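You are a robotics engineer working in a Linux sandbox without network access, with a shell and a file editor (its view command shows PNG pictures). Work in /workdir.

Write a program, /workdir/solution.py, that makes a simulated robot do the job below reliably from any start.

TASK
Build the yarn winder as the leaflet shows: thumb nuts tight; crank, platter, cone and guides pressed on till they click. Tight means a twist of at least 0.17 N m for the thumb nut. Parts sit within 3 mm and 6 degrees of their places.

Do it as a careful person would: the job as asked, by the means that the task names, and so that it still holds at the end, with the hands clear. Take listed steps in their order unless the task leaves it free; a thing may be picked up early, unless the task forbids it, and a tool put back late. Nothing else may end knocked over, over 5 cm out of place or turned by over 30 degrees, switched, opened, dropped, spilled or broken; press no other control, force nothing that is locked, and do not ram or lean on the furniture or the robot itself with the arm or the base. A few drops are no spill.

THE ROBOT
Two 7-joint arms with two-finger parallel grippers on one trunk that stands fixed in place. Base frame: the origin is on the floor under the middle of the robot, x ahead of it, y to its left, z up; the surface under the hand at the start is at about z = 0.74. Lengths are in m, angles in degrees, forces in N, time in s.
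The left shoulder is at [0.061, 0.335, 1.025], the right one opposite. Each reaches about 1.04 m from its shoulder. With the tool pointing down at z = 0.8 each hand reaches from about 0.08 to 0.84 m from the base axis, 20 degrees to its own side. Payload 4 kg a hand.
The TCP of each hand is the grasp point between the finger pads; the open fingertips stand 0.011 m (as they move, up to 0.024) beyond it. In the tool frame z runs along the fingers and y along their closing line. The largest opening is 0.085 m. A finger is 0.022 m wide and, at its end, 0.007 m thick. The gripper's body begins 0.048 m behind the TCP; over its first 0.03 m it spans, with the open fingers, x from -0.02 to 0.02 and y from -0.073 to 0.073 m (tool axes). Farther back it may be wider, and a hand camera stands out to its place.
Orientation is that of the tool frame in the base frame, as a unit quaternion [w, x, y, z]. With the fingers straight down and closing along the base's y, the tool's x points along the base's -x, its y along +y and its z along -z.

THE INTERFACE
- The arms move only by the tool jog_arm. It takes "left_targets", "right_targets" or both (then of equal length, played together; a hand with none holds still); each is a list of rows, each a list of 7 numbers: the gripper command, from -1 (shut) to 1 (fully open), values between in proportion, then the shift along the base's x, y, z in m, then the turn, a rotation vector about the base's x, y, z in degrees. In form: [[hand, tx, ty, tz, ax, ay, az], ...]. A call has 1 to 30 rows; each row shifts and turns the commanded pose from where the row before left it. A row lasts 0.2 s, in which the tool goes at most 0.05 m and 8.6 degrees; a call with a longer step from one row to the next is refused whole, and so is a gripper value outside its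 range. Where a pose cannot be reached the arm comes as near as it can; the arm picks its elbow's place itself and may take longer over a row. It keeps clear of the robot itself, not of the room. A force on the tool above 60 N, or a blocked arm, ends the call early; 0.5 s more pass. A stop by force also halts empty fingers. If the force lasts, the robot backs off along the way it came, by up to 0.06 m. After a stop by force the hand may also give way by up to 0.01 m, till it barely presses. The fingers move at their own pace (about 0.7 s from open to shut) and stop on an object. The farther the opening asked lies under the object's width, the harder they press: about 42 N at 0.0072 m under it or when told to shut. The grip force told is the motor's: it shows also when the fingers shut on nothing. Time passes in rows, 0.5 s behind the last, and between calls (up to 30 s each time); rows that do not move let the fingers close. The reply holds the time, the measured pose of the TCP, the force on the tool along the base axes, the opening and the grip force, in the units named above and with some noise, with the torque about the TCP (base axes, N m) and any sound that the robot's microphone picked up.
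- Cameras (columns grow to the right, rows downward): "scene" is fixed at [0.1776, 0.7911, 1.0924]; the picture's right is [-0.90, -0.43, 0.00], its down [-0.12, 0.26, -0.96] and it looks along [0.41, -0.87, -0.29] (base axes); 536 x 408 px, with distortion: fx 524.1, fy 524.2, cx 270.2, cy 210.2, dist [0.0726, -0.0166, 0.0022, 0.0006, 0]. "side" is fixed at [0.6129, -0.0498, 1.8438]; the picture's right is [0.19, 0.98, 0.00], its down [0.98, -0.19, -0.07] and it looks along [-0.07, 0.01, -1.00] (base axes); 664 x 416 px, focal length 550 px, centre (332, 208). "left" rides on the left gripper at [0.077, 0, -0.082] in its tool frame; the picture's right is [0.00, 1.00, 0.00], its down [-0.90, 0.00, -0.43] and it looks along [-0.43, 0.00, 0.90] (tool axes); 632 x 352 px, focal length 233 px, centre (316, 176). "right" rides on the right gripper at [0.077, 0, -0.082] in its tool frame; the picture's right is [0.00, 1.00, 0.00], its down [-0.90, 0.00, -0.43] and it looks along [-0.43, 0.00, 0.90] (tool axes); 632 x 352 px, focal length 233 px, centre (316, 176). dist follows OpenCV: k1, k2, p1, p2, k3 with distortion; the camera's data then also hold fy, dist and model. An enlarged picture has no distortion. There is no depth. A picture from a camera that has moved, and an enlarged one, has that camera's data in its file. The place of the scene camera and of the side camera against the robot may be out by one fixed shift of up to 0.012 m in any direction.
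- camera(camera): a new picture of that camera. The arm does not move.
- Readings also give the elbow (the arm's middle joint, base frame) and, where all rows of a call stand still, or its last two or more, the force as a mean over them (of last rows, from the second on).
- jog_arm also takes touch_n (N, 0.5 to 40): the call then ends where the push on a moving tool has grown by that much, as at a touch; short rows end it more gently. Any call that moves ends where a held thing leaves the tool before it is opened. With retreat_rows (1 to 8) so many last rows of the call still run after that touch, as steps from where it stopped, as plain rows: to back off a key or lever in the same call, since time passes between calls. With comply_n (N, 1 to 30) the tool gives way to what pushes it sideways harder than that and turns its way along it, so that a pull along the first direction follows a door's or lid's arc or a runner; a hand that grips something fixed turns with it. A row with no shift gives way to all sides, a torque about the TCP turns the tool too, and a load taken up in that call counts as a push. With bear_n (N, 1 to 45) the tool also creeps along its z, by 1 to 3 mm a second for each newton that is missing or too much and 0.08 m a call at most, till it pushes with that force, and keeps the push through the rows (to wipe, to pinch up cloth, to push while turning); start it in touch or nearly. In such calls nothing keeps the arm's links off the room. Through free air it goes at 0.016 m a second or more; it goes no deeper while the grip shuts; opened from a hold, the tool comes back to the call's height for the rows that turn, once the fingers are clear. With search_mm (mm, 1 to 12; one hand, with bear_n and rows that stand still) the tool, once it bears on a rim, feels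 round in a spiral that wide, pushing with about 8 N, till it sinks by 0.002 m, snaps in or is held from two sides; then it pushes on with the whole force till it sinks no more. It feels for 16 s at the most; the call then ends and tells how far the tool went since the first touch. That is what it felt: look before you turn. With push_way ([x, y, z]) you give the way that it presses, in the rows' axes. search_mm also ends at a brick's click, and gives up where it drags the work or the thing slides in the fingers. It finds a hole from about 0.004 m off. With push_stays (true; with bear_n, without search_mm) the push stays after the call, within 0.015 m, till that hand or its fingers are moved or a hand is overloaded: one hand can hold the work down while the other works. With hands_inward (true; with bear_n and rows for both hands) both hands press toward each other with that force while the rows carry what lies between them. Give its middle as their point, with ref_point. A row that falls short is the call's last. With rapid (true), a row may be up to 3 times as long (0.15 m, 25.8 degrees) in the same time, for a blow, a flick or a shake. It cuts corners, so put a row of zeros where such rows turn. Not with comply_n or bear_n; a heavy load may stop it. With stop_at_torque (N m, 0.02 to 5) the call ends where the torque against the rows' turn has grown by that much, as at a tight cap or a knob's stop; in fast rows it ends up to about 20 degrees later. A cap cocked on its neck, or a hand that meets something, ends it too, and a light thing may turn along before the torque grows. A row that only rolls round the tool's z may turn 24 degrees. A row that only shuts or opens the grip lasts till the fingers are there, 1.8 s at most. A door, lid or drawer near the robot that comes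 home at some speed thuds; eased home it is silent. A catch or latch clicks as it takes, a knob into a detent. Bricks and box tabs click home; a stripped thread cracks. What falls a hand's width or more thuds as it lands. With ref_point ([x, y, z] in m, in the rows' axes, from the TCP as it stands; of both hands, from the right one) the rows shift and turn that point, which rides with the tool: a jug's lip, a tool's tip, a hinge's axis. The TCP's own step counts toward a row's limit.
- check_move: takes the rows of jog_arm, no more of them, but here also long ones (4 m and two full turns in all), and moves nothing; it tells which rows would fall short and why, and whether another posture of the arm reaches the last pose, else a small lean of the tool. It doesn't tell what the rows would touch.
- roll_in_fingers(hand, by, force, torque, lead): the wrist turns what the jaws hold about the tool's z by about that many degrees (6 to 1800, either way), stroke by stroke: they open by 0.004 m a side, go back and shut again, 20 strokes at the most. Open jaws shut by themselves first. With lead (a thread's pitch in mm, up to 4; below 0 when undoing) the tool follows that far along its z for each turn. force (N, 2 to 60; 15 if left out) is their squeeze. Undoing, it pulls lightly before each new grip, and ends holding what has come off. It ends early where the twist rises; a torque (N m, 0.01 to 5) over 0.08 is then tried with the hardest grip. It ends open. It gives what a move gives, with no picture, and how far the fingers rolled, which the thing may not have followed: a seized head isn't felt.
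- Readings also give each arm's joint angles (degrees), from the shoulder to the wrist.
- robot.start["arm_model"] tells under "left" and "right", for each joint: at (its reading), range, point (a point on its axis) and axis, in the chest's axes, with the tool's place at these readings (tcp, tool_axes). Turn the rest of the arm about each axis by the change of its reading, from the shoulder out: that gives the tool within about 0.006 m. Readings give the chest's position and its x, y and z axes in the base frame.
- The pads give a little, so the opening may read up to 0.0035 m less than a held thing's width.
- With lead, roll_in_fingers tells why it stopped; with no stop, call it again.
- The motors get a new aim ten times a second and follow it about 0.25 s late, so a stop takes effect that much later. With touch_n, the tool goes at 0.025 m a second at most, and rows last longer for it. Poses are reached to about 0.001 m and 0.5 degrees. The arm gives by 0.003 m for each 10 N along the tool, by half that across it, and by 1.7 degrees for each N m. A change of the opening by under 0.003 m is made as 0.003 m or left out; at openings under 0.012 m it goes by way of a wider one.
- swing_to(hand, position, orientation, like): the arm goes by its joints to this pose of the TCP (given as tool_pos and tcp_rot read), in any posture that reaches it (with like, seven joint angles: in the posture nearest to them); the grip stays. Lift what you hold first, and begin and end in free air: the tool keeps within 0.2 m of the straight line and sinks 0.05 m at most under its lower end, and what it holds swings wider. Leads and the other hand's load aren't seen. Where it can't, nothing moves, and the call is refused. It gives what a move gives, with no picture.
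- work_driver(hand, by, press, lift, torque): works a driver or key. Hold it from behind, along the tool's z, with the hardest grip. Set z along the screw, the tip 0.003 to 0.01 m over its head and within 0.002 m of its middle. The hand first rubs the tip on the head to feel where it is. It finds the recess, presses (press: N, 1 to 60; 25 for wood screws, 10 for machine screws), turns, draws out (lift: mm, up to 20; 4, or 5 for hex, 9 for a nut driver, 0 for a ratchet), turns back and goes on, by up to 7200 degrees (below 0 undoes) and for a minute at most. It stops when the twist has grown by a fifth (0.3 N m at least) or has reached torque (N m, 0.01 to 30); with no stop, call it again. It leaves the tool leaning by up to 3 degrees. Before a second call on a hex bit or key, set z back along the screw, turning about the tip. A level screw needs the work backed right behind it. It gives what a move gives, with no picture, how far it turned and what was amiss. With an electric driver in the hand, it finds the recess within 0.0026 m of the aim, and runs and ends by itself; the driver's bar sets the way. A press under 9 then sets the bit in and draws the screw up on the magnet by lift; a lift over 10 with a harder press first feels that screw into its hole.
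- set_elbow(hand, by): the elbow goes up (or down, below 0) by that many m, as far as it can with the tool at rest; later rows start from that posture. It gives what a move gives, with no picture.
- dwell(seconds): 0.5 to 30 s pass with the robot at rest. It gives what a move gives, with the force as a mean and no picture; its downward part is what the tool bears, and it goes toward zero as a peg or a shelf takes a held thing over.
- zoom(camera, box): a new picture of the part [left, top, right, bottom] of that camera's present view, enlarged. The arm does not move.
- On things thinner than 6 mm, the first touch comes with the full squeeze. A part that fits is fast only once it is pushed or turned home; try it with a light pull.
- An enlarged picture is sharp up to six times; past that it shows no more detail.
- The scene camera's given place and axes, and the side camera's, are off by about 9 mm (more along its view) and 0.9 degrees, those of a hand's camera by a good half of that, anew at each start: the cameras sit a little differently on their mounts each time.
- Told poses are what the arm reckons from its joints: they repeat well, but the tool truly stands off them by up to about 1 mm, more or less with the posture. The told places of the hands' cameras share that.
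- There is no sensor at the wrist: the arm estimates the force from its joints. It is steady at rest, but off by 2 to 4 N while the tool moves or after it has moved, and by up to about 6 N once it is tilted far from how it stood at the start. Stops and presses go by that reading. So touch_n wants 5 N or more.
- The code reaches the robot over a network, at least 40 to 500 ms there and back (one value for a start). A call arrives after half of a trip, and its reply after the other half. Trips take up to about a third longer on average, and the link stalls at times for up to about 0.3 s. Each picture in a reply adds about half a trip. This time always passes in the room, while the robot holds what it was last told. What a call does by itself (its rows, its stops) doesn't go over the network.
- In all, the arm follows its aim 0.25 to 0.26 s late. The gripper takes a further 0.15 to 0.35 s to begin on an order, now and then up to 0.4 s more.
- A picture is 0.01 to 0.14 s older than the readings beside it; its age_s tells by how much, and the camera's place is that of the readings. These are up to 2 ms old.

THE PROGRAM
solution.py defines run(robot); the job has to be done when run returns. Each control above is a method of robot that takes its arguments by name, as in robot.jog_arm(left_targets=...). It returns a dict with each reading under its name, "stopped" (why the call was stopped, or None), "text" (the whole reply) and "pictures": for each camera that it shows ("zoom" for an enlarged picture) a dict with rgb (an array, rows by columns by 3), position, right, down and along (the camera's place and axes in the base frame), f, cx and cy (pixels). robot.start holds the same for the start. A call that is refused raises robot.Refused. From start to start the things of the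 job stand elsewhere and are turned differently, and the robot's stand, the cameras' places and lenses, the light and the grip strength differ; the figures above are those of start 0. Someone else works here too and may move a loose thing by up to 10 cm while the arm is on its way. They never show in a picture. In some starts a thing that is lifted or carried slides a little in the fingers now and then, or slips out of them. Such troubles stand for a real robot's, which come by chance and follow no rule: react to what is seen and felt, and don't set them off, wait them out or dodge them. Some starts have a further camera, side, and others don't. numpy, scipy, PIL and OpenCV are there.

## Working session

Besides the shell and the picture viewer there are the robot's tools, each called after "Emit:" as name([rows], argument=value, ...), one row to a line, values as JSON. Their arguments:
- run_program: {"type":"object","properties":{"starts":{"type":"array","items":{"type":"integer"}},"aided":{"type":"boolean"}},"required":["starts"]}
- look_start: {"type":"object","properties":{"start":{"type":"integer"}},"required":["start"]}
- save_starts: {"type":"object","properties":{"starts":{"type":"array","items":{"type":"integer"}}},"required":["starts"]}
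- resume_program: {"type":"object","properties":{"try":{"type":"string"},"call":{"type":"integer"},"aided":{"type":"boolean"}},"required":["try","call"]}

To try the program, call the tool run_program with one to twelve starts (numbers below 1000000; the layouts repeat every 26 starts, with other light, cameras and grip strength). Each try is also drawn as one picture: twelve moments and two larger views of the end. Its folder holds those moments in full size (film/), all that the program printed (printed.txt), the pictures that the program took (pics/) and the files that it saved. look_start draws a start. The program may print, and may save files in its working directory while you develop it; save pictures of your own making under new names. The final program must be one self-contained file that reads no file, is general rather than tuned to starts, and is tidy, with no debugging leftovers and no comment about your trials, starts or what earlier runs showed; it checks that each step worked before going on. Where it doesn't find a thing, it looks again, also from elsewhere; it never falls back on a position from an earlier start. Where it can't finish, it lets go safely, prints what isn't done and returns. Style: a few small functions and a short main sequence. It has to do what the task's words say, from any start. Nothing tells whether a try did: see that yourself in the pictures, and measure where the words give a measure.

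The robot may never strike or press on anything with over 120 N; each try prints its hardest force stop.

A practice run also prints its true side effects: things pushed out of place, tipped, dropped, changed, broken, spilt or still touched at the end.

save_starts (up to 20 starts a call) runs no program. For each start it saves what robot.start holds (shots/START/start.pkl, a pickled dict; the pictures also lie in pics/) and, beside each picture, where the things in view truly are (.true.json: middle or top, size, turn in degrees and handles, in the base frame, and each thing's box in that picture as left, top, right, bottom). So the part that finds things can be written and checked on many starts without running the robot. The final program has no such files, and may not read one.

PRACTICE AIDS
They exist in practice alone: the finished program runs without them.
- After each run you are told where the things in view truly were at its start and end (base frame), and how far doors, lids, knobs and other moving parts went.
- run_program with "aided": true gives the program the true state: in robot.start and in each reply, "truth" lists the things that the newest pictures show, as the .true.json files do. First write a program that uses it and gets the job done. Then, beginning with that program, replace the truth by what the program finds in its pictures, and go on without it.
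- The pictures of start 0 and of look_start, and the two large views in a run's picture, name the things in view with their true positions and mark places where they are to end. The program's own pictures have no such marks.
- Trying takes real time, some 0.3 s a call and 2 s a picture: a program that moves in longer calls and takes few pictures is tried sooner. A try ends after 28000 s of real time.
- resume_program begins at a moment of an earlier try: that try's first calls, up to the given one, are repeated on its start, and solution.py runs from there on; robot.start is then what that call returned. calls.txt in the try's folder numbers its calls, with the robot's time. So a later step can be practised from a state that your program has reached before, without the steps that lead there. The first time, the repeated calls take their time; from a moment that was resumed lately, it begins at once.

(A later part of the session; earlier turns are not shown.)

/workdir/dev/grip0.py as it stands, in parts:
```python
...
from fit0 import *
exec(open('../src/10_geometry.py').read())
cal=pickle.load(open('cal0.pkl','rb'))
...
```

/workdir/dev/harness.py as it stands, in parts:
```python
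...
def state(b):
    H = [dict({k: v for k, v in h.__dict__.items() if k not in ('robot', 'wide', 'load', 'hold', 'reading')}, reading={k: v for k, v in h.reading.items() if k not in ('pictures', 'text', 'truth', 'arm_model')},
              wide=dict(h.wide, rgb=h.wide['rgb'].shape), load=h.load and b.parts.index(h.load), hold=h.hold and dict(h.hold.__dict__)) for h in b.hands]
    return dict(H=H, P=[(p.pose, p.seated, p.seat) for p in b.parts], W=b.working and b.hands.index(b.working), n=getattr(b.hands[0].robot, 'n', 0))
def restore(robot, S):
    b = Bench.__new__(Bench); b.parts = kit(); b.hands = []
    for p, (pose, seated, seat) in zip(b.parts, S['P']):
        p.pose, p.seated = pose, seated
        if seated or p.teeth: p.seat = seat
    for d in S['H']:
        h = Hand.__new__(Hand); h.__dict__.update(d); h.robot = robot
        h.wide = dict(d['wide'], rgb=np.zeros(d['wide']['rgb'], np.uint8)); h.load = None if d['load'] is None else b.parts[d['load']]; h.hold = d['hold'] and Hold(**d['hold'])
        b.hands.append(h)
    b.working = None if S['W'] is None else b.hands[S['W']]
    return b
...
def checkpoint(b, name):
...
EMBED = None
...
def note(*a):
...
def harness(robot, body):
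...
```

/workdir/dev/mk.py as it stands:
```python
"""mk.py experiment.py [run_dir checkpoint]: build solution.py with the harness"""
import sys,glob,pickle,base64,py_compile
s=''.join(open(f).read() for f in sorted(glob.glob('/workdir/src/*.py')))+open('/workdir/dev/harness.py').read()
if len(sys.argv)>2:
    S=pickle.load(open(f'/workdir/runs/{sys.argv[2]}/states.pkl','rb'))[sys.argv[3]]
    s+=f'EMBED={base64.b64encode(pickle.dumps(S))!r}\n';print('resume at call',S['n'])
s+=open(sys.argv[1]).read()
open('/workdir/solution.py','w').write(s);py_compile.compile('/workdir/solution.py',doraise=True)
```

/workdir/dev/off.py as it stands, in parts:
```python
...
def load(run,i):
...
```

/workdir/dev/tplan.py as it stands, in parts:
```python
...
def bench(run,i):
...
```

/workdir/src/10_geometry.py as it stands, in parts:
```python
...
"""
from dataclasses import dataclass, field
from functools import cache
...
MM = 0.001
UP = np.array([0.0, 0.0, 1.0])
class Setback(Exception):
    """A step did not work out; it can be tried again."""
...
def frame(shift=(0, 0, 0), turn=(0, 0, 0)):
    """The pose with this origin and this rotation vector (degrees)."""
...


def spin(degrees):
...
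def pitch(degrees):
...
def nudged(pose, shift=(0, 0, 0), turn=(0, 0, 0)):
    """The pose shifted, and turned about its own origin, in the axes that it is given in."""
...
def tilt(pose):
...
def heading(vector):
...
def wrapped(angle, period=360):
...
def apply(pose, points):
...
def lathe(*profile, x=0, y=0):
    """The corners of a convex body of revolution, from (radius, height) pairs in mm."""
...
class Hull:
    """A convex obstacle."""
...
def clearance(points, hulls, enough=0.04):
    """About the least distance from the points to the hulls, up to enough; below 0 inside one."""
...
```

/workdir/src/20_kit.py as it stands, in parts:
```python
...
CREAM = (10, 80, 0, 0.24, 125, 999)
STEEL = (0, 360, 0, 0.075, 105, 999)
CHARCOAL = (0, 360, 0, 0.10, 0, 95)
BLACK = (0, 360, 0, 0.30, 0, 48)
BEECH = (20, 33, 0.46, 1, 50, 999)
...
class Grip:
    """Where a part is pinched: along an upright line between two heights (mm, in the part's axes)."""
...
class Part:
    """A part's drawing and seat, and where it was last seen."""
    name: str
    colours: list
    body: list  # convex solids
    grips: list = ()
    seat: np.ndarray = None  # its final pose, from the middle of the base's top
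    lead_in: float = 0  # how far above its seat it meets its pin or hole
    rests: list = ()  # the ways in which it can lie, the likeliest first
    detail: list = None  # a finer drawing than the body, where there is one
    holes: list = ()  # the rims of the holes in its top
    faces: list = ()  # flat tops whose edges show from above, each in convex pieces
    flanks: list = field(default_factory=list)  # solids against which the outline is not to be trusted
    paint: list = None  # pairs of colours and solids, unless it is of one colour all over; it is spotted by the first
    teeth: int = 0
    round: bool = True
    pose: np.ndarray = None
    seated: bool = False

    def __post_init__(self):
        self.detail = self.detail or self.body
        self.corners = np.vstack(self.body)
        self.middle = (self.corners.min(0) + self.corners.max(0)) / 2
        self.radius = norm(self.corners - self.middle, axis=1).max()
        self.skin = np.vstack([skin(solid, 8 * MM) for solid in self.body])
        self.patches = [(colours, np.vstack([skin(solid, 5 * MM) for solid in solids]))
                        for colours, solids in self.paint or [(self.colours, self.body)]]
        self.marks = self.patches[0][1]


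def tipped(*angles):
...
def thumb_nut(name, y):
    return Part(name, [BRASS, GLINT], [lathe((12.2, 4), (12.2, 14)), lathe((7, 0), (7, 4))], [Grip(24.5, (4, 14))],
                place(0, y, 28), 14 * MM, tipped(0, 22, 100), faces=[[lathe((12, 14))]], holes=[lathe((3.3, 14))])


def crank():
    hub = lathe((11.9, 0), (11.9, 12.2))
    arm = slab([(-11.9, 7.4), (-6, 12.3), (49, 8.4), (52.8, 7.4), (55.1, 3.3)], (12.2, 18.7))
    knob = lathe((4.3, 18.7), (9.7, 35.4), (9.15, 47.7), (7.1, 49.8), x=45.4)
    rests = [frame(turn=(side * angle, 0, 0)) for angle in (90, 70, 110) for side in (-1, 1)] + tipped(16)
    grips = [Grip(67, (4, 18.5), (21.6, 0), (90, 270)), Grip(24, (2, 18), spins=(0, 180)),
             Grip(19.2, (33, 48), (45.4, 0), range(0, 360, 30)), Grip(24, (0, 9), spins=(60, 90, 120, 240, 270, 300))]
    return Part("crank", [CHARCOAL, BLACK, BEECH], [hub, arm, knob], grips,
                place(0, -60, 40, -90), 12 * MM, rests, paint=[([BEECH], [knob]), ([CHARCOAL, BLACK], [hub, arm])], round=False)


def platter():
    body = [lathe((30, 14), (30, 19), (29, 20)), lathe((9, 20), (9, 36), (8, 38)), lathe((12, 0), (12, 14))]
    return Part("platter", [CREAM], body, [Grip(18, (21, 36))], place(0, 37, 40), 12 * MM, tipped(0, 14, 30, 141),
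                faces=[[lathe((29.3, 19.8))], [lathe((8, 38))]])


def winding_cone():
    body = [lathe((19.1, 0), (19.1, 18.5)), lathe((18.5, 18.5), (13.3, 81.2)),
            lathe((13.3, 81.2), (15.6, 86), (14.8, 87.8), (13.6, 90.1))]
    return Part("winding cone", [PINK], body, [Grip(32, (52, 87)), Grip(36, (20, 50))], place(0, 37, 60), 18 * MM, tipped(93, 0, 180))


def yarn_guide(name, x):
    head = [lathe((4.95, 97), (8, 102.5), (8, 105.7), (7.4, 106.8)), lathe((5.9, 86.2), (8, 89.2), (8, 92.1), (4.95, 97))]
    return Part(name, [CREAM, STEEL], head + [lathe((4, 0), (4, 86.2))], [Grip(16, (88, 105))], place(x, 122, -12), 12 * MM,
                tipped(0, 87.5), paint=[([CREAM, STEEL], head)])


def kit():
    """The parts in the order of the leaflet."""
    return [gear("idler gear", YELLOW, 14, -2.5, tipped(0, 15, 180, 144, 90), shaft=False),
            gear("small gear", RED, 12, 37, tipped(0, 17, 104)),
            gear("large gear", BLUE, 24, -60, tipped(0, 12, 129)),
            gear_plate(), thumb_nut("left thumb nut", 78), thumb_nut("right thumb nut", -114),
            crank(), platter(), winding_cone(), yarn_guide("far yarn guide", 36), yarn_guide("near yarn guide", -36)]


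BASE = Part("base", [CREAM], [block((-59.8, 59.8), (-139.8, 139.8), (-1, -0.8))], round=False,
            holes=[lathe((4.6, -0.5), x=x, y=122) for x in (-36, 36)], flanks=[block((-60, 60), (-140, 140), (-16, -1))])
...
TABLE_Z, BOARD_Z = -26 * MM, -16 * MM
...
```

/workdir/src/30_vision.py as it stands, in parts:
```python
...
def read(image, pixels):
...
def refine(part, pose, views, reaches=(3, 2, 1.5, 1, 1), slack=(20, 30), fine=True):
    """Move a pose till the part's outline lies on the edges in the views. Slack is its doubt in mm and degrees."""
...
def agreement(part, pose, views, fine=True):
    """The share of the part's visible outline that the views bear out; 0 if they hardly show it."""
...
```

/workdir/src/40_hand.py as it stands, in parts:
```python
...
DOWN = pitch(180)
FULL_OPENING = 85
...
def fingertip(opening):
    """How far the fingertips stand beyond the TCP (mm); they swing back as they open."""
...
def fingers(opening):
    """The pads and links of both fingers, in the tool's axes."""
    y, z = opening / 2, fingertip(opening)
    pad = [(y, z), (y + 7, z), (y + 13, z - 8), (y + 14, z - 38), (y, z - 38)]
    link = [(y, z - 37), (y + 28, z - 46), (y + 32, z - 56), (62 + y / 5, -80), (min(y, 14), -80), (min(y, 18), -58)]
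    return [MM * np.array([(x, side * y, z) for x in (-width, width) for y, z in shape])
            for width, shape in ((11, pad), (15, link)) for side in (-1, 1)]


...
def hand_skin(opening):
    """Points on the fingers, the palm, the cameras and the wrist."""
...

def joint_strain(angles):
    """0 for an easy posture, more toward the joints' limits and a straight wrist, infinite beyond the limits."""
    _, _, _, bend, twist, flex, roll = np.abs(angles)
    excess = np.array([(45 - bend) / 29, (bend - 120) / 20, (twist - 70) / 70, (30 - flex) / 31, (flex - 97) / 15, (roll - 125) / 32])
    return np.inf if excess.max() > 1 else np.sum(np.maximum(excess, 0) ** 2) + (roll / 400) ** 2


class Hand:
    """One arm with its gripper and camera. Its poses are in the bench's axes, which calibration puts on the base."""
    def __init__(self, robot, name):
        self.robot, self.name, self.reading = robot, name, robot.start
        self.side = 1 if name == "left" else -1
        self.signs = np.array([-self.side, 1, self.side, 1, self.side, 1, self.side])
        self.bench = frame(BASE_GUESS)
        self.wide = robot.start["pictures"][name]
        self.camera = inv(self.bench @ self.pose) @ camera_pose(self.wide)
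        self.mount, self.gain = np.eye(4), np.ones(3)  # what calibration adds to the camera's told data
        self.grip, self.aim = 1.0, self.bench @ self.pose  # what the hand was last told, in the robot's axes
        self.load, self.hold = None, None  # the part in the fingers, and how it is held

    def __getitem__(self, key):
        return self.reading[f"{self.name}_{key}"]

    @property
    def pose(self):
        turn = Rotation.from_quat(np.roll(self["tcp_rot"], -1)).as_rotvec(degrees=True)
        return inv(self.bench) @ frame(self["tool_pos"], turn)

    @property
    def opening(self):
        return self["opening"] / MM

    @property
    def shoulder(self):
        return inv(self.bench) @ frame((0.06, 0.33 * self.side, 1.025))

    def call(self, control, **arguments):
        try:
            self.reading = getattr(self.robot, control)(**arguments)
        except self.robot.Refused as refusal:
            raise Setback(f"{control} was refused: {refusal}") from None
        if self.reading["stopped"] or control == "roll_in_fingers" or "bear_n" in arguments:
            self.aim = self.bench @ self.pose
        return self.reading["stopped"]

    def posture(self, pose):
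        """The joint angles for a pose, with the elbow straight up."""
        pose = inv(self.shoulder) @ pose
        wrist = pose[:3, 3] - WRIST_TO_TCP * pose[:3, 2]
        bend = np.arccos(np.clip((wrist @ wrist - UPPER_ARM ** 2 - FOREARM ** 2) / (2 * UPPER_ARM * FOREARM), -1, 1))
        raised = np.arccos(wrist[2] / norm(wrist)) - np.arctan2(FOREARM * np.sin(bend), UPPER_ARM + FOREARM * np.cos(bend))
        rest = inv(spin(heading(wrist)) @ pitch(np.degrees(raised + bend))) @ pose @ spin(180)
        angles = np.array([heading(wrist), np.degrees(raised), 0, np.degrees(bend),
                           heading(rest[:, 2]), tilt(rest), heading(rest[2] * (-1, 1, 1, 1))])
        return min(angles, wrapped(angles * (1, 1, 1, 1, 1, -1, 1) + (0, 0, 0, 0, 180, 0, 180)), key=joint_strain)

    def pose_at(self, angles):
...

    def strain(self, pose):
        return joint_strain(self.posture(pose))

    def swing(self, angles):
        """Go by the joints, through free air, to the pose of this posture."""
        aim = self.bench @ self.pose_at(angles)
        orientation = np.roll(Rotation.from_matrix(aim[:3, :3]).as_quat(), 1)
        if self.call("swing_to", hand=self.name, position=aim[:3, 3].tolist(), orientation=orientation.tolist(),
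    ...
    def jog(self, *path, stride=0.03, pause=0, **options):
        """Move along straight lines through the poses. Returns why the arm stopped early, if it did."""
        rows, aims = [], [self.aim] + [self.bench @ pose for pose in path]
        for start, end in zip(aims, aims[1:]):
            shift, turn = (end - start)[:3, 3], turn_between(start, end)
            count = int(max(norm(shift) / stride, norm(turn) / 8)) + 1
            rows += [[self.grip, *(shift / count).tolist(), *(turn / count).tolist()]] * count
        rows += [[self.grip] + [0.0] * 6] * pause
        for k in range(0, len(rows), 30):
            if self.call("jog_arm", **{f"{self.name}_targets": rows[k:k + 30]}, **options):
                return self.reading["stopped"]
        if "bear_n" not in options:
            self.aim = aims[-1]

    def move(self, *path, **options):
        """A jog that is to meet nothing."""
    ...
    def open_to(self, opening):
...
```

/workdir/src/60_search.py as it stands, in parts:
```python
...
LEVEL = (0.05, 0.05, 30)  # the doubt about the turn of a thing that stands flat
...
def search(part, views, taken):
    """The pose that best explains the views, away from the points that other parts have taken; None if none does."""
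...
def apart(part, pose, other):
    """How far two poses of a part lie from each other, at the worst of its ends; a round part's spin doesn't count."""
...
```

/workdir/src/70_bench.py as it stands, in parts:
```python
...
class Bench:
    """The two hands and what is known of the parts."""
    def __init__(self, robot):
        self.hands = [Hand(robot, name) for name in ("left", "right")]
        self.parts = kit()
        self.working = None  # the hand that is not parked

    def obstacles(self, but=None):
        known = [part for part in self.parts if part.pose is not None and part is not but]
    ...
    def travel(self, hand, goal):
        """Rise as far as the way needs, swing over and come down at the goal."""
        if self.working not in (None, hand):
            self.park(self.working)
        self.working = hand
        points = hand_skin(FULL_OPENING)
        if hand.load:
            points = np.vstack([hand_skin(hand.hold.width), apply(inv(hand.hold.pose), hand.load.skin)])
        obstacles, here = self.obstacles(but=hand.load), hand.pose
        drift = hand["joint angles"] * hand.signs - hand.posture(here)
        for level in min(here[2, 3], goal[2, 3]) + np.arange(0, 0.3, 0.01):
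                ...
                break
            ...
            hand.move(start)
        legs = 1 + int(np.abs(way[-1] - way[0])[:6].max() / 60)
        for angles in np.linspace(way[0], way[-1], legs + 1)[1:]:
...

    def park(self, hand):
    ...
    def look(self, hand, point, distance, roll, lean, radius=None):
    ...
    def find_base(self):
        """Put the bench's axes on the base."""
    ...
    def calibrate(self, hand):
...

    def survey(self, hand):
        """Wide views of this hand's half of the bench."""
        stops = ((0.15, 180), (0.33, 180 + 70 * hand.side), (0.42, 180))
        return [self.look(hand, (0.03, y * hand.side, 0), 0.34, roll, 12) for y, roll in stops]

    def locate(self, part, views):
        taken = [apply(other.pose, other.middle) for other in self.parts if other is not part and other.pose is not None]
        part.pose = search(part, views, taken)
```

```bash
cd /workdir && python3 - <<'E'
p='src/40_hand.py';s=open(p).read()
s=s.replace('''        angles = np.array([heading(wrist), np.degrees(raised), 0, np.degrees(bend),
                           heading(rest[:, 2]), tilt(rest), heading(rest[2] * (-1, 1, 1, 1))])
        return min(angles, wrapped(angles * (1, 1, 1, 1, 1, -1, 1) + (0, 0, 0, 0, 180, 0, 180)), key=joint_strain)
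''','''        return np.array([heading(wrist), np.degrees(raised), 0, np.degrees(bend),
                         heading(rest[:, 2]), tilt(rest), heading(rest[2] * (-1, 1, 1, 1))])
''')
s=s.replace('''def joint_strain(angles):
    """0 for an easy posture, more toward the joints' limits and a straight wrist, infinite beyond the limits."""
    _, _, _, bend, twist, flex, roll = np.abs(angles)
    excess = np.array([(45 - bend) / 29, (bend - 120) / 20, (twist - 70) / 70, (30 - flex) / 31, (flex - 97) / 15, (roll - 125) / 32])
    return np.inf if excess.max() > 1 else np.sum(np.maximum(excess, 0) ** 2) + (roll / 400) ** 2


''','')
s=s.replace('''    def strain(self, pose):
        return joint_strain(self.posture(pose))
''','''    def strain(self, pose):
        """0 for an easy pose; more across the middle, toward the joints' limits and a straight wrist; infinite beyond."""
        _, _, _, bend, twist, flex, roll = np.abs(self.posture(pose))
        excess = np.array([(45 - bend) / 29, (bend - 120) / 20, (twist - 70) / 70, (35 - flex) / 25, (flex - 97) / 15,
                           (roll - 125) / 35, (-self.side * pose[1, 3] - 0.08) / 0.2])
        return np.inf if excess.max() > 1 else np.sum(np.maximum(excess, 0) ** 2) + (roll / 400) ** 2
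''')
s=s.replace('''        self.load, self.hold = None, None  # the part in the fingers, and how it is held
''','''        self.load, self.hold = None, None  # the part in the fingers, and how it is held
        self.clicked = False
''')
s=s.replace('''        if self.reading["stopped"] or control == "roll_in_fingers" or "bear_n" in arguments:
''','''        self.clicked |= any(sound in str(self.reading.get("heard")) for sound in ("snap", "click"))
        if self.reading["stopped"] or control == "roll_in_fingers":
''')
s=s.replace('''        if "bear_n" not in options:
            self.aim = aims[-1]
''','''        self.aim = aims[-1]
''')
s=s.replace('''    link = [(y, z - 37), (y + 28, z - 46), (y + 32, z - 56), (62 + y / 5, -80)''','''    link = [(y, z - 37), (y + 29, z - 44), (y + 35, z - 56), (65 + y / 5, -80)''')
open(p,'w').write(s)

p='src/20_kit.py';s=open(p).read()
s=s.replace("Grip(24, (0, 9), spins=(60, 90, 120, 240, 270, 300))","Grip(24, (-9, 6), spins=(90, 270))")
s=s.replace("tipped(0, 15, 180, 144, 90)","tipped(0, 15, 45, 90, 144, 180)").replace("tipped(0, 12, 129)","tipped(0, 12, 45, 129)")
s=s.replace("""    teeth: int = 0
    round: bool = True
""","""    teeth: int = 0
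    round: bool = True
    fastening: str = None  # "thread" or "snap"
    play: float = 2.5 * MM  # how far above its seat it may stop before it is fastened
""")
s=s.replace("faces=[[lathe((12, 14))]], holes=[lathe((3.3, 14))])","""faces=[[lathe((12, 14))]], holes=[lathe((3.3, 14))],
                fastening="thread", play=10 * MM)""")
s=s.replace("""paint=[([BEECH], [knob]), ([CHARCOAL, BLACK], [hub, arm])], round=False)""","""paint=[([BEECH], [knob]), ([CHARCOAL, BLACK], [hub, arm])], round=False,
                fastening="snap", play=5 * MM)""")
s=s.replace("[lathe((8, 38))]])","[lathe((8, 38))]], fastening=\"snap\", play=5 * MM)")
s=s.replace("tipped(93, 0, 180))","tipped(93, 0, 180),\n                fastening=\"snap\", play=5 * MM)")
s=s.replace("paint=[([CREAM, STEEL], head)])","paint=[([CREAM, STEEL], head)], fastening=\"snap\", play=7 * MM)")
open(p,'w').write(s)

p='src/60_search.py';s=open(p).read()
open(p,'w').write(s)

p='src/70_bench.py';s=open(p).read()
s=s.replace(".max() / 60)",".max() / 45)")
a=s.index('    def survey(self, hand):')
s=s[:a]+'''    def survey(self, hand):
        """Wide views of this hand's half of the bench, from other places each time."""
        x, turn = ((0.03, 0), (-0.06, -40), (0.09, 30))[self.surveys % 3]
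        stops = ((0.15, 0), (0.33, 70), (0.42, 0)) + ((0, 40),) * (self.surveys > 0)
        return [self.look(hand, (x, y * hand.side, 0), 0.34, 180 + (roll + turn) * hand.side, 12) for y, roll in stops]

    def find_parts(self, views=()):
        """Look over the whole bench and locate every loose part anew."""
        views = list(views)
        for hand in sorted(self.hands, key=lambda hand: hand is not self.working):
            views += self.survey(hand)
        self.surveys += 1
        loose = [part for part in self.parts if not part.seated]
        for part in loose:
            part.pose = None
        for part in loose:
            part.pose = search(part, views, [apply(other.pose, other.middle) for other in self.parts if other.pose is not None])
        for first, twin in zip(loose, loose[1:]):
            if np.array_equal(first.corners, twin.corners) and twin.pose is not None and twin.pose[1, 3] > first.pose[1, 3]:
                first.pose, twin.pose = twin.pose, first.pose
        for part in loose: note(part.name, part.pose)
'''
s=s.replace("        self.working = None  # the hand that is not parked\n","        self.working = None  # the hand that is not parked\n        self.surveys = 0\n")
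open(p,'w').write(s)
p='dev/harness.py';s=open(p).read()
s=s.replace("b = Bench.__new__(Bench); b.parts = kit(); b.hands = []","b = Bench.__new__(Bench); b.parts = kit(); b.hands = []; b.surveys = S.get('V', 1)")
s=s.replace("return dict(H=H,","return dict(H=H, V=b.surveys,")
s=s.replace("h = Hand.__new__(Hand); h.__dict__.update(d)","h = Hand.__new__(Hand); h.clicked = False; h.__dict__.update(d)")
open(p,'w').write(s)
E
cat > src/65_plan.py <<'E'


# ---------------------------------------------------------------- choosing a hold

STAND_OFF = 0.05  # how far the hand stands back before and after a hold
SPREAD = 13  # by how much (mm) the fingers open wider than what they take


@dataclass
class Hold:
    """A way to take a part: the tool's pose in the part's axes."""
    cost: float
    pose: np.ndarray
    width: float


def backed(tool, distance=STAND_OFF):
    return tool @ frame(-distance * UP)


def raised(pose, height):
    return frame(height * UP) @ pose


@cache
def holds(part):
    """The holds that pinch a part along one of its grips and touch it nowhere else, the firmest first."""
    found, own = [], [Hull(solid) for solid in part.body]
    for rank, grip in enumerate(part.grips):
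        tip = fingertip(grip.width) * MM
        line = MM * np.array([(*grip.at, z) for z in np.arange(*grip.heights, 0.5)])
        for angle, lean, depth in product(grip.spins, range(-180, 180, 10), MM * np.array([2, 4, 6, 9, 13])):
            pose = backed(frame(line.mean(0)) @ spin(angle) @ pitch(lean) @ DOWN, tip - depth)
            x, _, z = apply(inv(pose), line).T
            covered = np.sum((np.abs(x) < 10 * MM) & (z < tip - MM) & (z > tip - 36 * MM)) / min(len(line), 44)
            if clearance(apply(pose, hand_skin(grip.width + 5)), own, 2 * MM) > 1.5 * MM:
                cost = 0.6 * rank + min(abs(lean) / 50, (lean / 50) ** 2) + 2 * max(1 - covered, 0) + (depth < 4 * MM) * abs(lean) / 60
                found.append(Hold(cost, pose, grip.width))
    return sorted(found, key=lambda hold: hold.cost)


def room(tool, width, obstacles):
    """The hand's clearance on its way to a hold of this width, and in it."""
    stages = ((0, width), (0, width + SPREAD), (0.015, width + SPREAD), (0.03, width + SPREAD), (STAND_OFF, FULL_OPENING))
    least = 8 * MM
    for back, opening in stages:
        if least > 0:
            least = clearance(apply(backed(tool, back), hand_skin(opening)), obstacles, least)
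    return least


def easiest(hand, options, hold, obstacles, limit=np.inf):
    """Of pairs of a cost and a part's pose, the one that the hand holds most easily, with its whole cost; under a limit."""
    best, rated = (limit, None), []
    for cost, pose in options:
        tool = pose @ hold.pose
        cost += (tilt(tool @ DOWN) / 90) ** 2 + tool[2, 1] ** 2
        if cost < limit and tool[2, 2] < 0.1 and abs(tool[2, 1]) < 0.6:
            rated.append((cost + max(hand.strain(tool), hand.strain(raised(backed(tool), 0.03))), pose))
    for cost, pose in sorted(rated, key=lambda option: option[0]):
        if cost >= best[0]:
            break
        clear = room(pose @ hold.pose, hold.width, obstacles) / MM
        if clear > 2.5 and cost + (8 - clear) / 8 < best[0]:
            best = (cost + (8 - clear) / 8, pose)
    return best


def spun(part, pose):
    """The poses that look the same as this one, as options."""
    count = part.teeth or (24 if part.round else 1)
    return [(0, pose @ spin(360 * k / count)) for k in range(count)]


def plan(part, goals, hands, obstacles):
    """The hand, the part's pose and the hold with which it is best taken to one of the goals; None if there is no way."""
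    best, found = 20, None
    for hold, hand in product(holds(part), hands):
        limit = best - hold.cost
        if limit > 0:
            taking, start = easiest(hand, spun(part, part.pose), hold, obstacles, limit)
            putting, goal = easiest(hand, goals, hold, obstacles, limit - taking) if start is not None else (0, None)
            if goal is not None:
                best, found = hold.cost + taking + putting, (hand, start, hold)
    return found


def stopovers(part, obstacles):
    """Poses on the two freest spots of the board in which a part can be left; the handier for the next hold, the cheaper."""
    standing = [hull for hull in obstacles if hull.high[2] > BOARD_Z + MM]
    options = []
    for side in (1, -1):
        spots = [np.array([x, side * y, BOARD_Z]) for y in (0.21, 0.24, 0.27, 0.3) for x in (-0.03, 0, -0.06, 0.03, 0.06)]
        spot = max(spots, key=lambda point: clearance(point + apply(spin(0), lathe((35, 5), (15, 5))), standing, 0.035))
        for rest, angle, half in product(part.stands, range(0, 360, 15), (0, 180) if part.round else (0,)):
            turn = spin(angle) @ rest @ spin(half)
            foot = np.append(apply(turn, part.middle)[:2], apply(turn, part.corners)[:, 2].min())
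            awkward = abs(abs(heading(turn[:, 2])) - 125) / 50 if tilt(rest) > 60 else 0
            if clearance(apply(frame(spot - foot) @ turn, part.skin), standing) > 8 * MM:
                options.append((tilt(rest) / 25 + awkward, frame(spot - foot) @ turn))
    return options
E
cat > src/80_work.py <<'E'


# ---------------------------------------------------------------- taking and putting

HOVER = 8 * MM  # how far above its pin or hole a part waits for the last look
TOUCH = 8  # N


def close_look(hand, part, pose):
    return hand.view(apply(pose, part.middle), part.radius + 12 * MM)


def follow(part, guesses, view, slack):
    """Refine the guesses, the likeliest first, till the view bears one out. Returns the best; None if none is good."""
    best, found = 0.6, None
    for guess in guesses:
        pose = refine(part, guess, [view], (4, 3, 2, 1.5, 1, 1), slack)
        score = agreement(part, pose, [view])
        if score > best:
            best, found = score, pose
        if best > 0.8:
            break
    note('follow', part.name, found, best)
    return found


def confirm(hand, part, pose):
    """Where the part is, if a close look shows it about at this pose; else None."""
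    turns = (0, 180 / part.teeth) if part.teeth else (0,)
    shifts = sorted(product((0, -5, 5), (0, -5, 5), (0, -4, 4)), key=norm)
    guesses = (nudged(pose, MM * np.array(shift)) @ spin(turn) for shift in shifts for turn in turns)
    note('confirm', pose)
    return follow(part, guesses, close_look(hand, part, pose), (5, LEVEL if tilt(pose) < 1 else 5))


def gauge(hand):
    """Measure how the load sits in the fingers. Returns how far it had shifted."""
    part, before = hand.load, inv(hand.hold.pose)
    if not hand.holding:
        raise Setback(f"the {part.name} is not in the fingers")
    view = close_look(hand, part, hand.pose @ before)
    view.pose = hand.camera @ hand.mount
    slips = sorted(product((0, -5, 5), (0, 5, -5, 10), (0, -5, 5, -10, 10)), key=norm)
    note('gauge', before)
    held = follow(part, (frame((x * MM, 0, z * MM)) @ pitch(2 * turn) @ before for x, z, turn in slips), view, (5, 5))
    if held is None:
        raise Setback(f"the {part.name} does not sit in the fingers as it should")
    hand.hold = replace(hand.hold, pose=inv(held))
    return apart(part, before, held)


def take(bench, part, hand, pose, hold):
    """Check from close by that the part lies as planned, then pinch it and lift it."""
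    bench.travel(hand, backed(pose @ hold.pose))
    hand.move(pause=1)
    part.pose = confirm(hand, part, pose)
    if part.pose is None:
        raise Setback(f"the {part.name} is not where it was")
    tool = part.pose @ hold.pose
    if room(tool, hold.width, bench.obstacles(but=part)) < MM:
        raise Setback(f"the {part.name} needs another hold")
    hand.open_to(hold.width + SPREAD)
    hand.move(backed(tool, 0.03), pause=1)
    if hand.jog(tool, stride=0.003, touch_n=TOUCH) and norm((hand.pose - tool)[:3, 3]) > 2 * MM:
        hand.move(backed(tool))
        part.pose = None
        raise Setback(f"the fingers met something on their way to the {part.name}")
    hand.open_to(0)
    hand.load, hand.hold, part.pose = part, replace(hold, pose=inv(part.pose) @ hand.pose), None
    hand.move(raised(hand.pose, STAND_OFF), stride=0.01, pause=1)
    gauge(hand)


def carry(bench, hand, goals, height):
    """Bring the load to this height over the easiest of the goals, and return that goal."""
    goal = easiest(hand, goals, hand.hold, bench.obstacles())[1]
    if goal is None:
        raise Setback(f"the {hand.load.name} cannot be put down as it is held")
    bench.travel(hand, raised(goal @ hand.hold.pose, height + 0.025))
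    hand.move(raised(goal @ hand.hold.pose, height), stride=0.01, pause=2)
    return goal


def lower(hand, goal, height):
    """Feel the way down from this height over the goal. Returns how far above it the load stopped."""
    tool = goal @ hand.hold.pose
    hand.move(raised(tool, height), stride=0.003, pause=1)
    hand.jog(raised(tool, -3 * MM), stride=0.0015, touch_n=TOUCH)
    if not hand.holding:
        raise Setback(f"the {hand.load.name} is not in the fingers")
    note('short', (hand.pose - tool)[2, 3] / MM)
    return (hand.pose - tool)[2, 3]


def let_go(hand):
    """Open the fingers and draw back. Returns where the load was."""
    pose = hand.pose @ inv(hand.hold.pose)
    hand.load = None
    hand.open_to(hand.hold.width + SPREAD)
    hand.move(backed(hand.pose), stride=0.015)
    hand.open_to(FULL_OPENING)
    return pose


def set_down(bench, hand):
    """Leave the load on a free spot of the board."""
    part = hand.load
    goal = carry(bench, hand, stopovers(part, bench.obstacles()), 0.02)
    lower(hand, goal, 0.012)
    part.pose = confirm(hand, part, let_go(hand))


def fetch(bench, part, goals):
    """Get the part into a hand that can put it at one of the goals, if need be by way of free spots."""
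    for _ in range(4):
        if part.pose is None:
            bench.find_parts()
        if part.pose is None:
            raise Setback(f"the {part.name} was not found")
        obstacles = bench.obstacles(but=part)
        direct = plan(part, goals, bench.hands, obstacles)
        way = direct or plan(part, stopovers(part, obstacles), bench.hands, obstacles)
        if way is None:
            part.pose = None
            break
        note('plan', part.name, 'direct' if direct else 'stopover', way[0].name, way[2].width, way[2].pose, way[2].cost)
        take(bench, part, *way)
        if direct:
            return way[0]
        set_down(bench, way[0])
    raise Setback(f"no hold was found for the {part.name}")


# ---------------------------------------------------------------- assembling

TORQUE = 0.3  # N m, with a margin over the 0.17 that counts as tight


def seats(bench, part):
    """The poses in which the part may go on, as options. A gear's teeth must fall between the idler's."""
    idler = bench.parts[0]
    if part.teeth and part is not idler:
        toward = heading((part.seat - idler.pose)[:, 3])
        phase = (180 - idler.teeth * (toward - heading(idler.pose[:, 0]))) / part.teeth
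        return spun(part, part.seat @ spin(toward + 180 - phase))
    if part.fastening and not part.round:
        return [(abs(angle) / 200, part.seat @ spin(angle)) for angle in range(-165, 181, 15)]
    return spun(part, part.seat)


def sight_base(hand):
    """Put the hand's bench axes on the base as it is seen from here, which takes out the arm's own error."""
    view = hand.view()
    base = refine(BASE, np.eye(4), [view], (6, 4, 3, 2, 1.5, 1), (2, 0.3))
    note('base', base, agreement(BASE, base, [view]))
    if agreement(BASE, base, [view]) > 0.6:
        hand.bench = hand.bench @ frame(base[:3, 3]) @ spin(heading(base[:, 0]))


def insert(bench, hand, goals):
    """Put the load on its pin or into its hole, feeling round for it if it doesn't go on at once."""
    part = hand.load
    for _ in range(3):
        goal = carry(bench, hand, goals, part.lead_in + HOVER)
        if gauge(hand) < 4 * MM:
            break
    sight_base(hand)
    hand.clicked = False
    ring = [(0, 0)] + [(radius, angle) for radius in (1.3, 2.6) for angle in range(0, 360, int(78 / radius))]
    for radius, angle in ring:
        aim = nudged(goal, apply(spin(angle), (radius * MM, 0, 0)))
        short = lower(hand, aim, part.lead_in + HOVER / 2)
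        for _ in range(3 if part.teeth else 0):
            if part.play < short < 13 * MM:
                aim = aim @ spin(100 / part.teeth)
                short = lower(hand, aim, 13 * MM)
        if short < part.play:
            return
        hand.move(raised(hand.pose, part.lead_in + HOVER / 2 - short), stride=0.003)
    raise Setback(f"the {part.name} does not go on")


def upright(point, opening, angle):
    """The tool's pose with the fingers straight down and their tips at this point."""
    return frame(point + fingertip(opening) * MM * UP) @ spin(angle) @ DOWN


def reach_down(bench, hand, point, opening):
    """Bring the fingertips to 10 mm over a point, turned so that they have ease and room. Returns the pose at the point."""
    obstacles = bench.obstacles()
    tool = min((upright(point, opening, angle) for angle in range(0, 360, 15)),
               key=lambda pose: hand.strain(pose) - 100 * clearance(apply(raised(pose, 0.01), hand_skin(opening)), obstacles))
    bench.travel(hand, raised(tool, STAND_OFF))
    hand.open_to(opening)
    hand.move(raised(tool, 0.01), stride=0.01, pause=1)
    return tool


def tighten(bench, hand, nut):
    """Run a thumb nut down its stud till it resists with the torque twice running."""
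    point, opening, resisted = nut.seat[:3, 3] + 9.5 * MM * UP, nut.grips[0].width + 11, 0
    reach_down(bench, hand, point + 6 * MM * UP, opening)
    for _ in range(8):
        hand.jog(upright(point, opening, heading(-hand.pose[:, 0])), stride=0.003, touch_n=TOUCH)
        stopped = hand.call("roll_in_fingers", hand=hand.name, by=1800, lead=1, torque=TORQUE)
        resisted = resisted + 1 if "torque asked" in str(stopped) else 0
        hand.open_to(opening)
        if resisted == 2:
            break
    hand.move(raised(hand.pose, STAND_OFF), stride=0.015)
    hand.open_to(FULL_OPENING)
    return resisted == 2


def press(hand):
    """Push straight down, harder each time, till a click is heard."""
    start = hand.pose
    for force, stride in ((20, 0.001), (32, 0.001), (40, 0.002)):
        if not hand.clicked:
            hand.jog(raised(start, -29 * stride), stride=stride, touch_n=force)
    return hand.clicked


def click_home(bench, hand, part):
    """Press a part that sits loosely on its seat with the shut fingertips."""
    top = part.corners[norm(part.corners[:, :2], axis=1) < 0.02, 2].max()
    tool = reach_down(bench, hand, apply(part.pose, top * UP), 0)
    hand.jog(raised(tool, -5 * MM), stride=0.0015, touch_n=TOUCH)
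    press(hand)
    hand.move(raised(tool, STAND_OFF), stride=0.015)
    hand.open_to(FULL_OPENING)
    return hand.clicked


def off_seat(part):
    """How far the part is from its seat; the crank may point any way."""
    seat = part.seat @ spin(heading(part.pose[:, 0]) - heading(part.seat[:, 0])) if part.fastening else part.seat
    return np.inf if part.pose is None else apart(part, part.pose, seat)


def install(bench, part):
    """One attempt at a step of the leaflet, from wherever the part is."""
    hand = bench.working
    if part.pose is None and not hand.load:
        bench.find_parts()
    if part.pose is None or off_seat(part) > part.play + MM:
        goals = seats(bench, part)
        hand = hand if hand.load else fetch(bench, part, goals)
        insert(bench, hand, goals)
        if part.fastening == "snap" and part.round and tilt(hand.pose @ DOWN) < 35:
            press(hand)
        part.pose = confirm(hand, part, let_go(hand))
        if part.pose is None or off_seat(part) > part.play + 2 * MM:
            raise Setback(f"the {part.name} is not on its seat")
    if part.fastening == "thread" or part.fastening == "snap" and not hand.clicked:
        fast = (tighten if part.fastening == "thread" else click_home)(bench, hand, part)
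        part.pose = confirm(hand, part, frame(part.seat[:3, 3]) @ spin(heading(part.pose[:, 0])))
        if not fast or part.pose is None or off_seat(part) > 3 * MM:
            raise Setback(f"the {part.name} is not fast")
    part.seated = True


def recover(bench):
    """Come clear of the work after a setback."""
    hand = bench.working
    if not hand.holding:
        hand.load = None
    hand.jog(raised(hand.pose, STAND_OFF), stride=0.015)
    if not hand.load:
        hand.open_to(FULL_OPENING)
E
python3 - <<'E'
import os
os.chdir('/workdir')
p='src/10_geometry.py';s=open(p).read()
s=s.replace("import dataclass, field","import dataclass, field, replace");open(p,'w').write(s)
p='src/40_hand.py';s=open(p).read()
s=s.replace('''    @property
    def shoulder(self):''','''    @property
    def holding(self):
        return self.load is not None and self.opening > 0.4 * self.hold.width

    @property
    def shoulder(self):''');open(p,'w').write(s)
p='src/20_kit.py';s=open(p).read()
s=s.replace("    detail: list = None  # a finer","    stands: list = None  # the ways in which it may be set down, if not all of those\n    detail: list = None  # a finer")
s=s.replace("        self.detail = self.detail or self.body\n","        self.detail, self.stands = self.detail or self.body, self.stands or self.rests\n")
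s=s.replace("12 * MM, rests, paint=","12 * MM, rests, rests[:2], paint=")
s=s.replace("tipped(0, 87.5), paint","tipped(0, 87.5), tipped(87.5), paint")
open(p,'w').write(s)
E
cat > dev/e4.py <<'E'
def body(b):
    if not EMBED:
        b.park(b.hands[1]);b.find_base();V=[]
        for h in b.hands: V+=b.calibrate(h)
        b.find_parts(V)
        checkpoint(b,'surveyed')
    for part in b.parts:
        if part.seated: continue
        for attempt in range(5):
            try:
                install(b,part);break
            except Setback as s:
                print(s);note('SETBACK',s);recover(b);checkpoint(b,f'setback {part.name} {attempt}')
        else: print('NOT DONE',part.name);return
        checkpoint(b,'placed '+part.name)
    b.park(b.working);print('ALL DONE')
def run(robot): harness(robot,body)
E
python3 dev/mk.py dev/e4.py 013_start3 "placed platter"
```

```text
resume at call 255
```

Emit:
resume_program(try="013_start3", call=255)

```text
start 3: the program ran to its end; ended at 1003 s after 86 calls; force stops 0; side effects: none; picture: runs/014_start3/film.png
truly, at the start (base frame, m): large gear middle [0.476, -0.159, 0.775], turned -151.0 degrees; idler gear middle [0.755, 0.371, 0.76], turned -121.0 degrees; small gear middle [0.486, 0.038, 0.775], turned -171.0 degrees; gear plate middle [0.723, 0.052, 0.765], turned -90.0 degrees; thumb nut middle [0.639, 0.372, 0.757], turned 59.0 degrees; yarn guide middle [0.683, 0.435, 0.803], turned -90.0 degrees; thumb nut middle [0.62, -0.307, 0.757], turned 25.0 degrees; yarn guide middle [0.683, -0.315, 0.803], turned -90.0 degrees; crank middle [0.545, -0.311, 0.761], turned 126.0 degrees; platter middle [0.46, 0.207, 0.759], turned -9.0 degrees; winding cone middle [0.688, -0.123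, 0.768], turned -173.0 degrees; pink tray middle [0.558, -0.495, 0.751], turned 0.0 degrees; winder base middle [0.588, 0.06, 0.779], turned -90.0 degrees; yarn winder board middle [0.623, 0.06, 0.753], turned -90.0 degrees; yarn winder leaflet middle [0.872, 0.087, 0.873], turned -90.0 degrees
truly, at the end (base frame, m): large gear middle [0.59, 0.0, 0.793], turned -136.0 degrees; idler gear middle [0.59, 0.057, 0.778], turned -167.0 degrees; small gear middle [0.59, 0.097, 0.793], turned -179.0 degrees; gear plate middle [0.59, 0.042, 0.792], turned -90.0 degrees; thumb nut middle [0.59, 0.138, 0.802], turned -5.0 degrees; yarn guide middle [0.554, 0.182, 0.807], turned -120.0 degrees; thumb nut middle [0.59, -0.054, 0.802], turned 12.0 degrees; yarn guide middle [0.626, 0.182, 0.807], turned -80.0 degrees; crank middle [0.596, 0.021, 0.831], turned 74.0 degrees; platter middle [0.59, 0.097, 0.825], turned -28.0 degrees; winding cone middle [0.59, 0.097, 0.871], turned 174.0 degrees; pincushion middle [0.328, -0.7, 0.757], turned -90.0 degrees; pink tray middle [0.558, -0.495, 0.751], turned 0.0 degrees
ALL DONE
```

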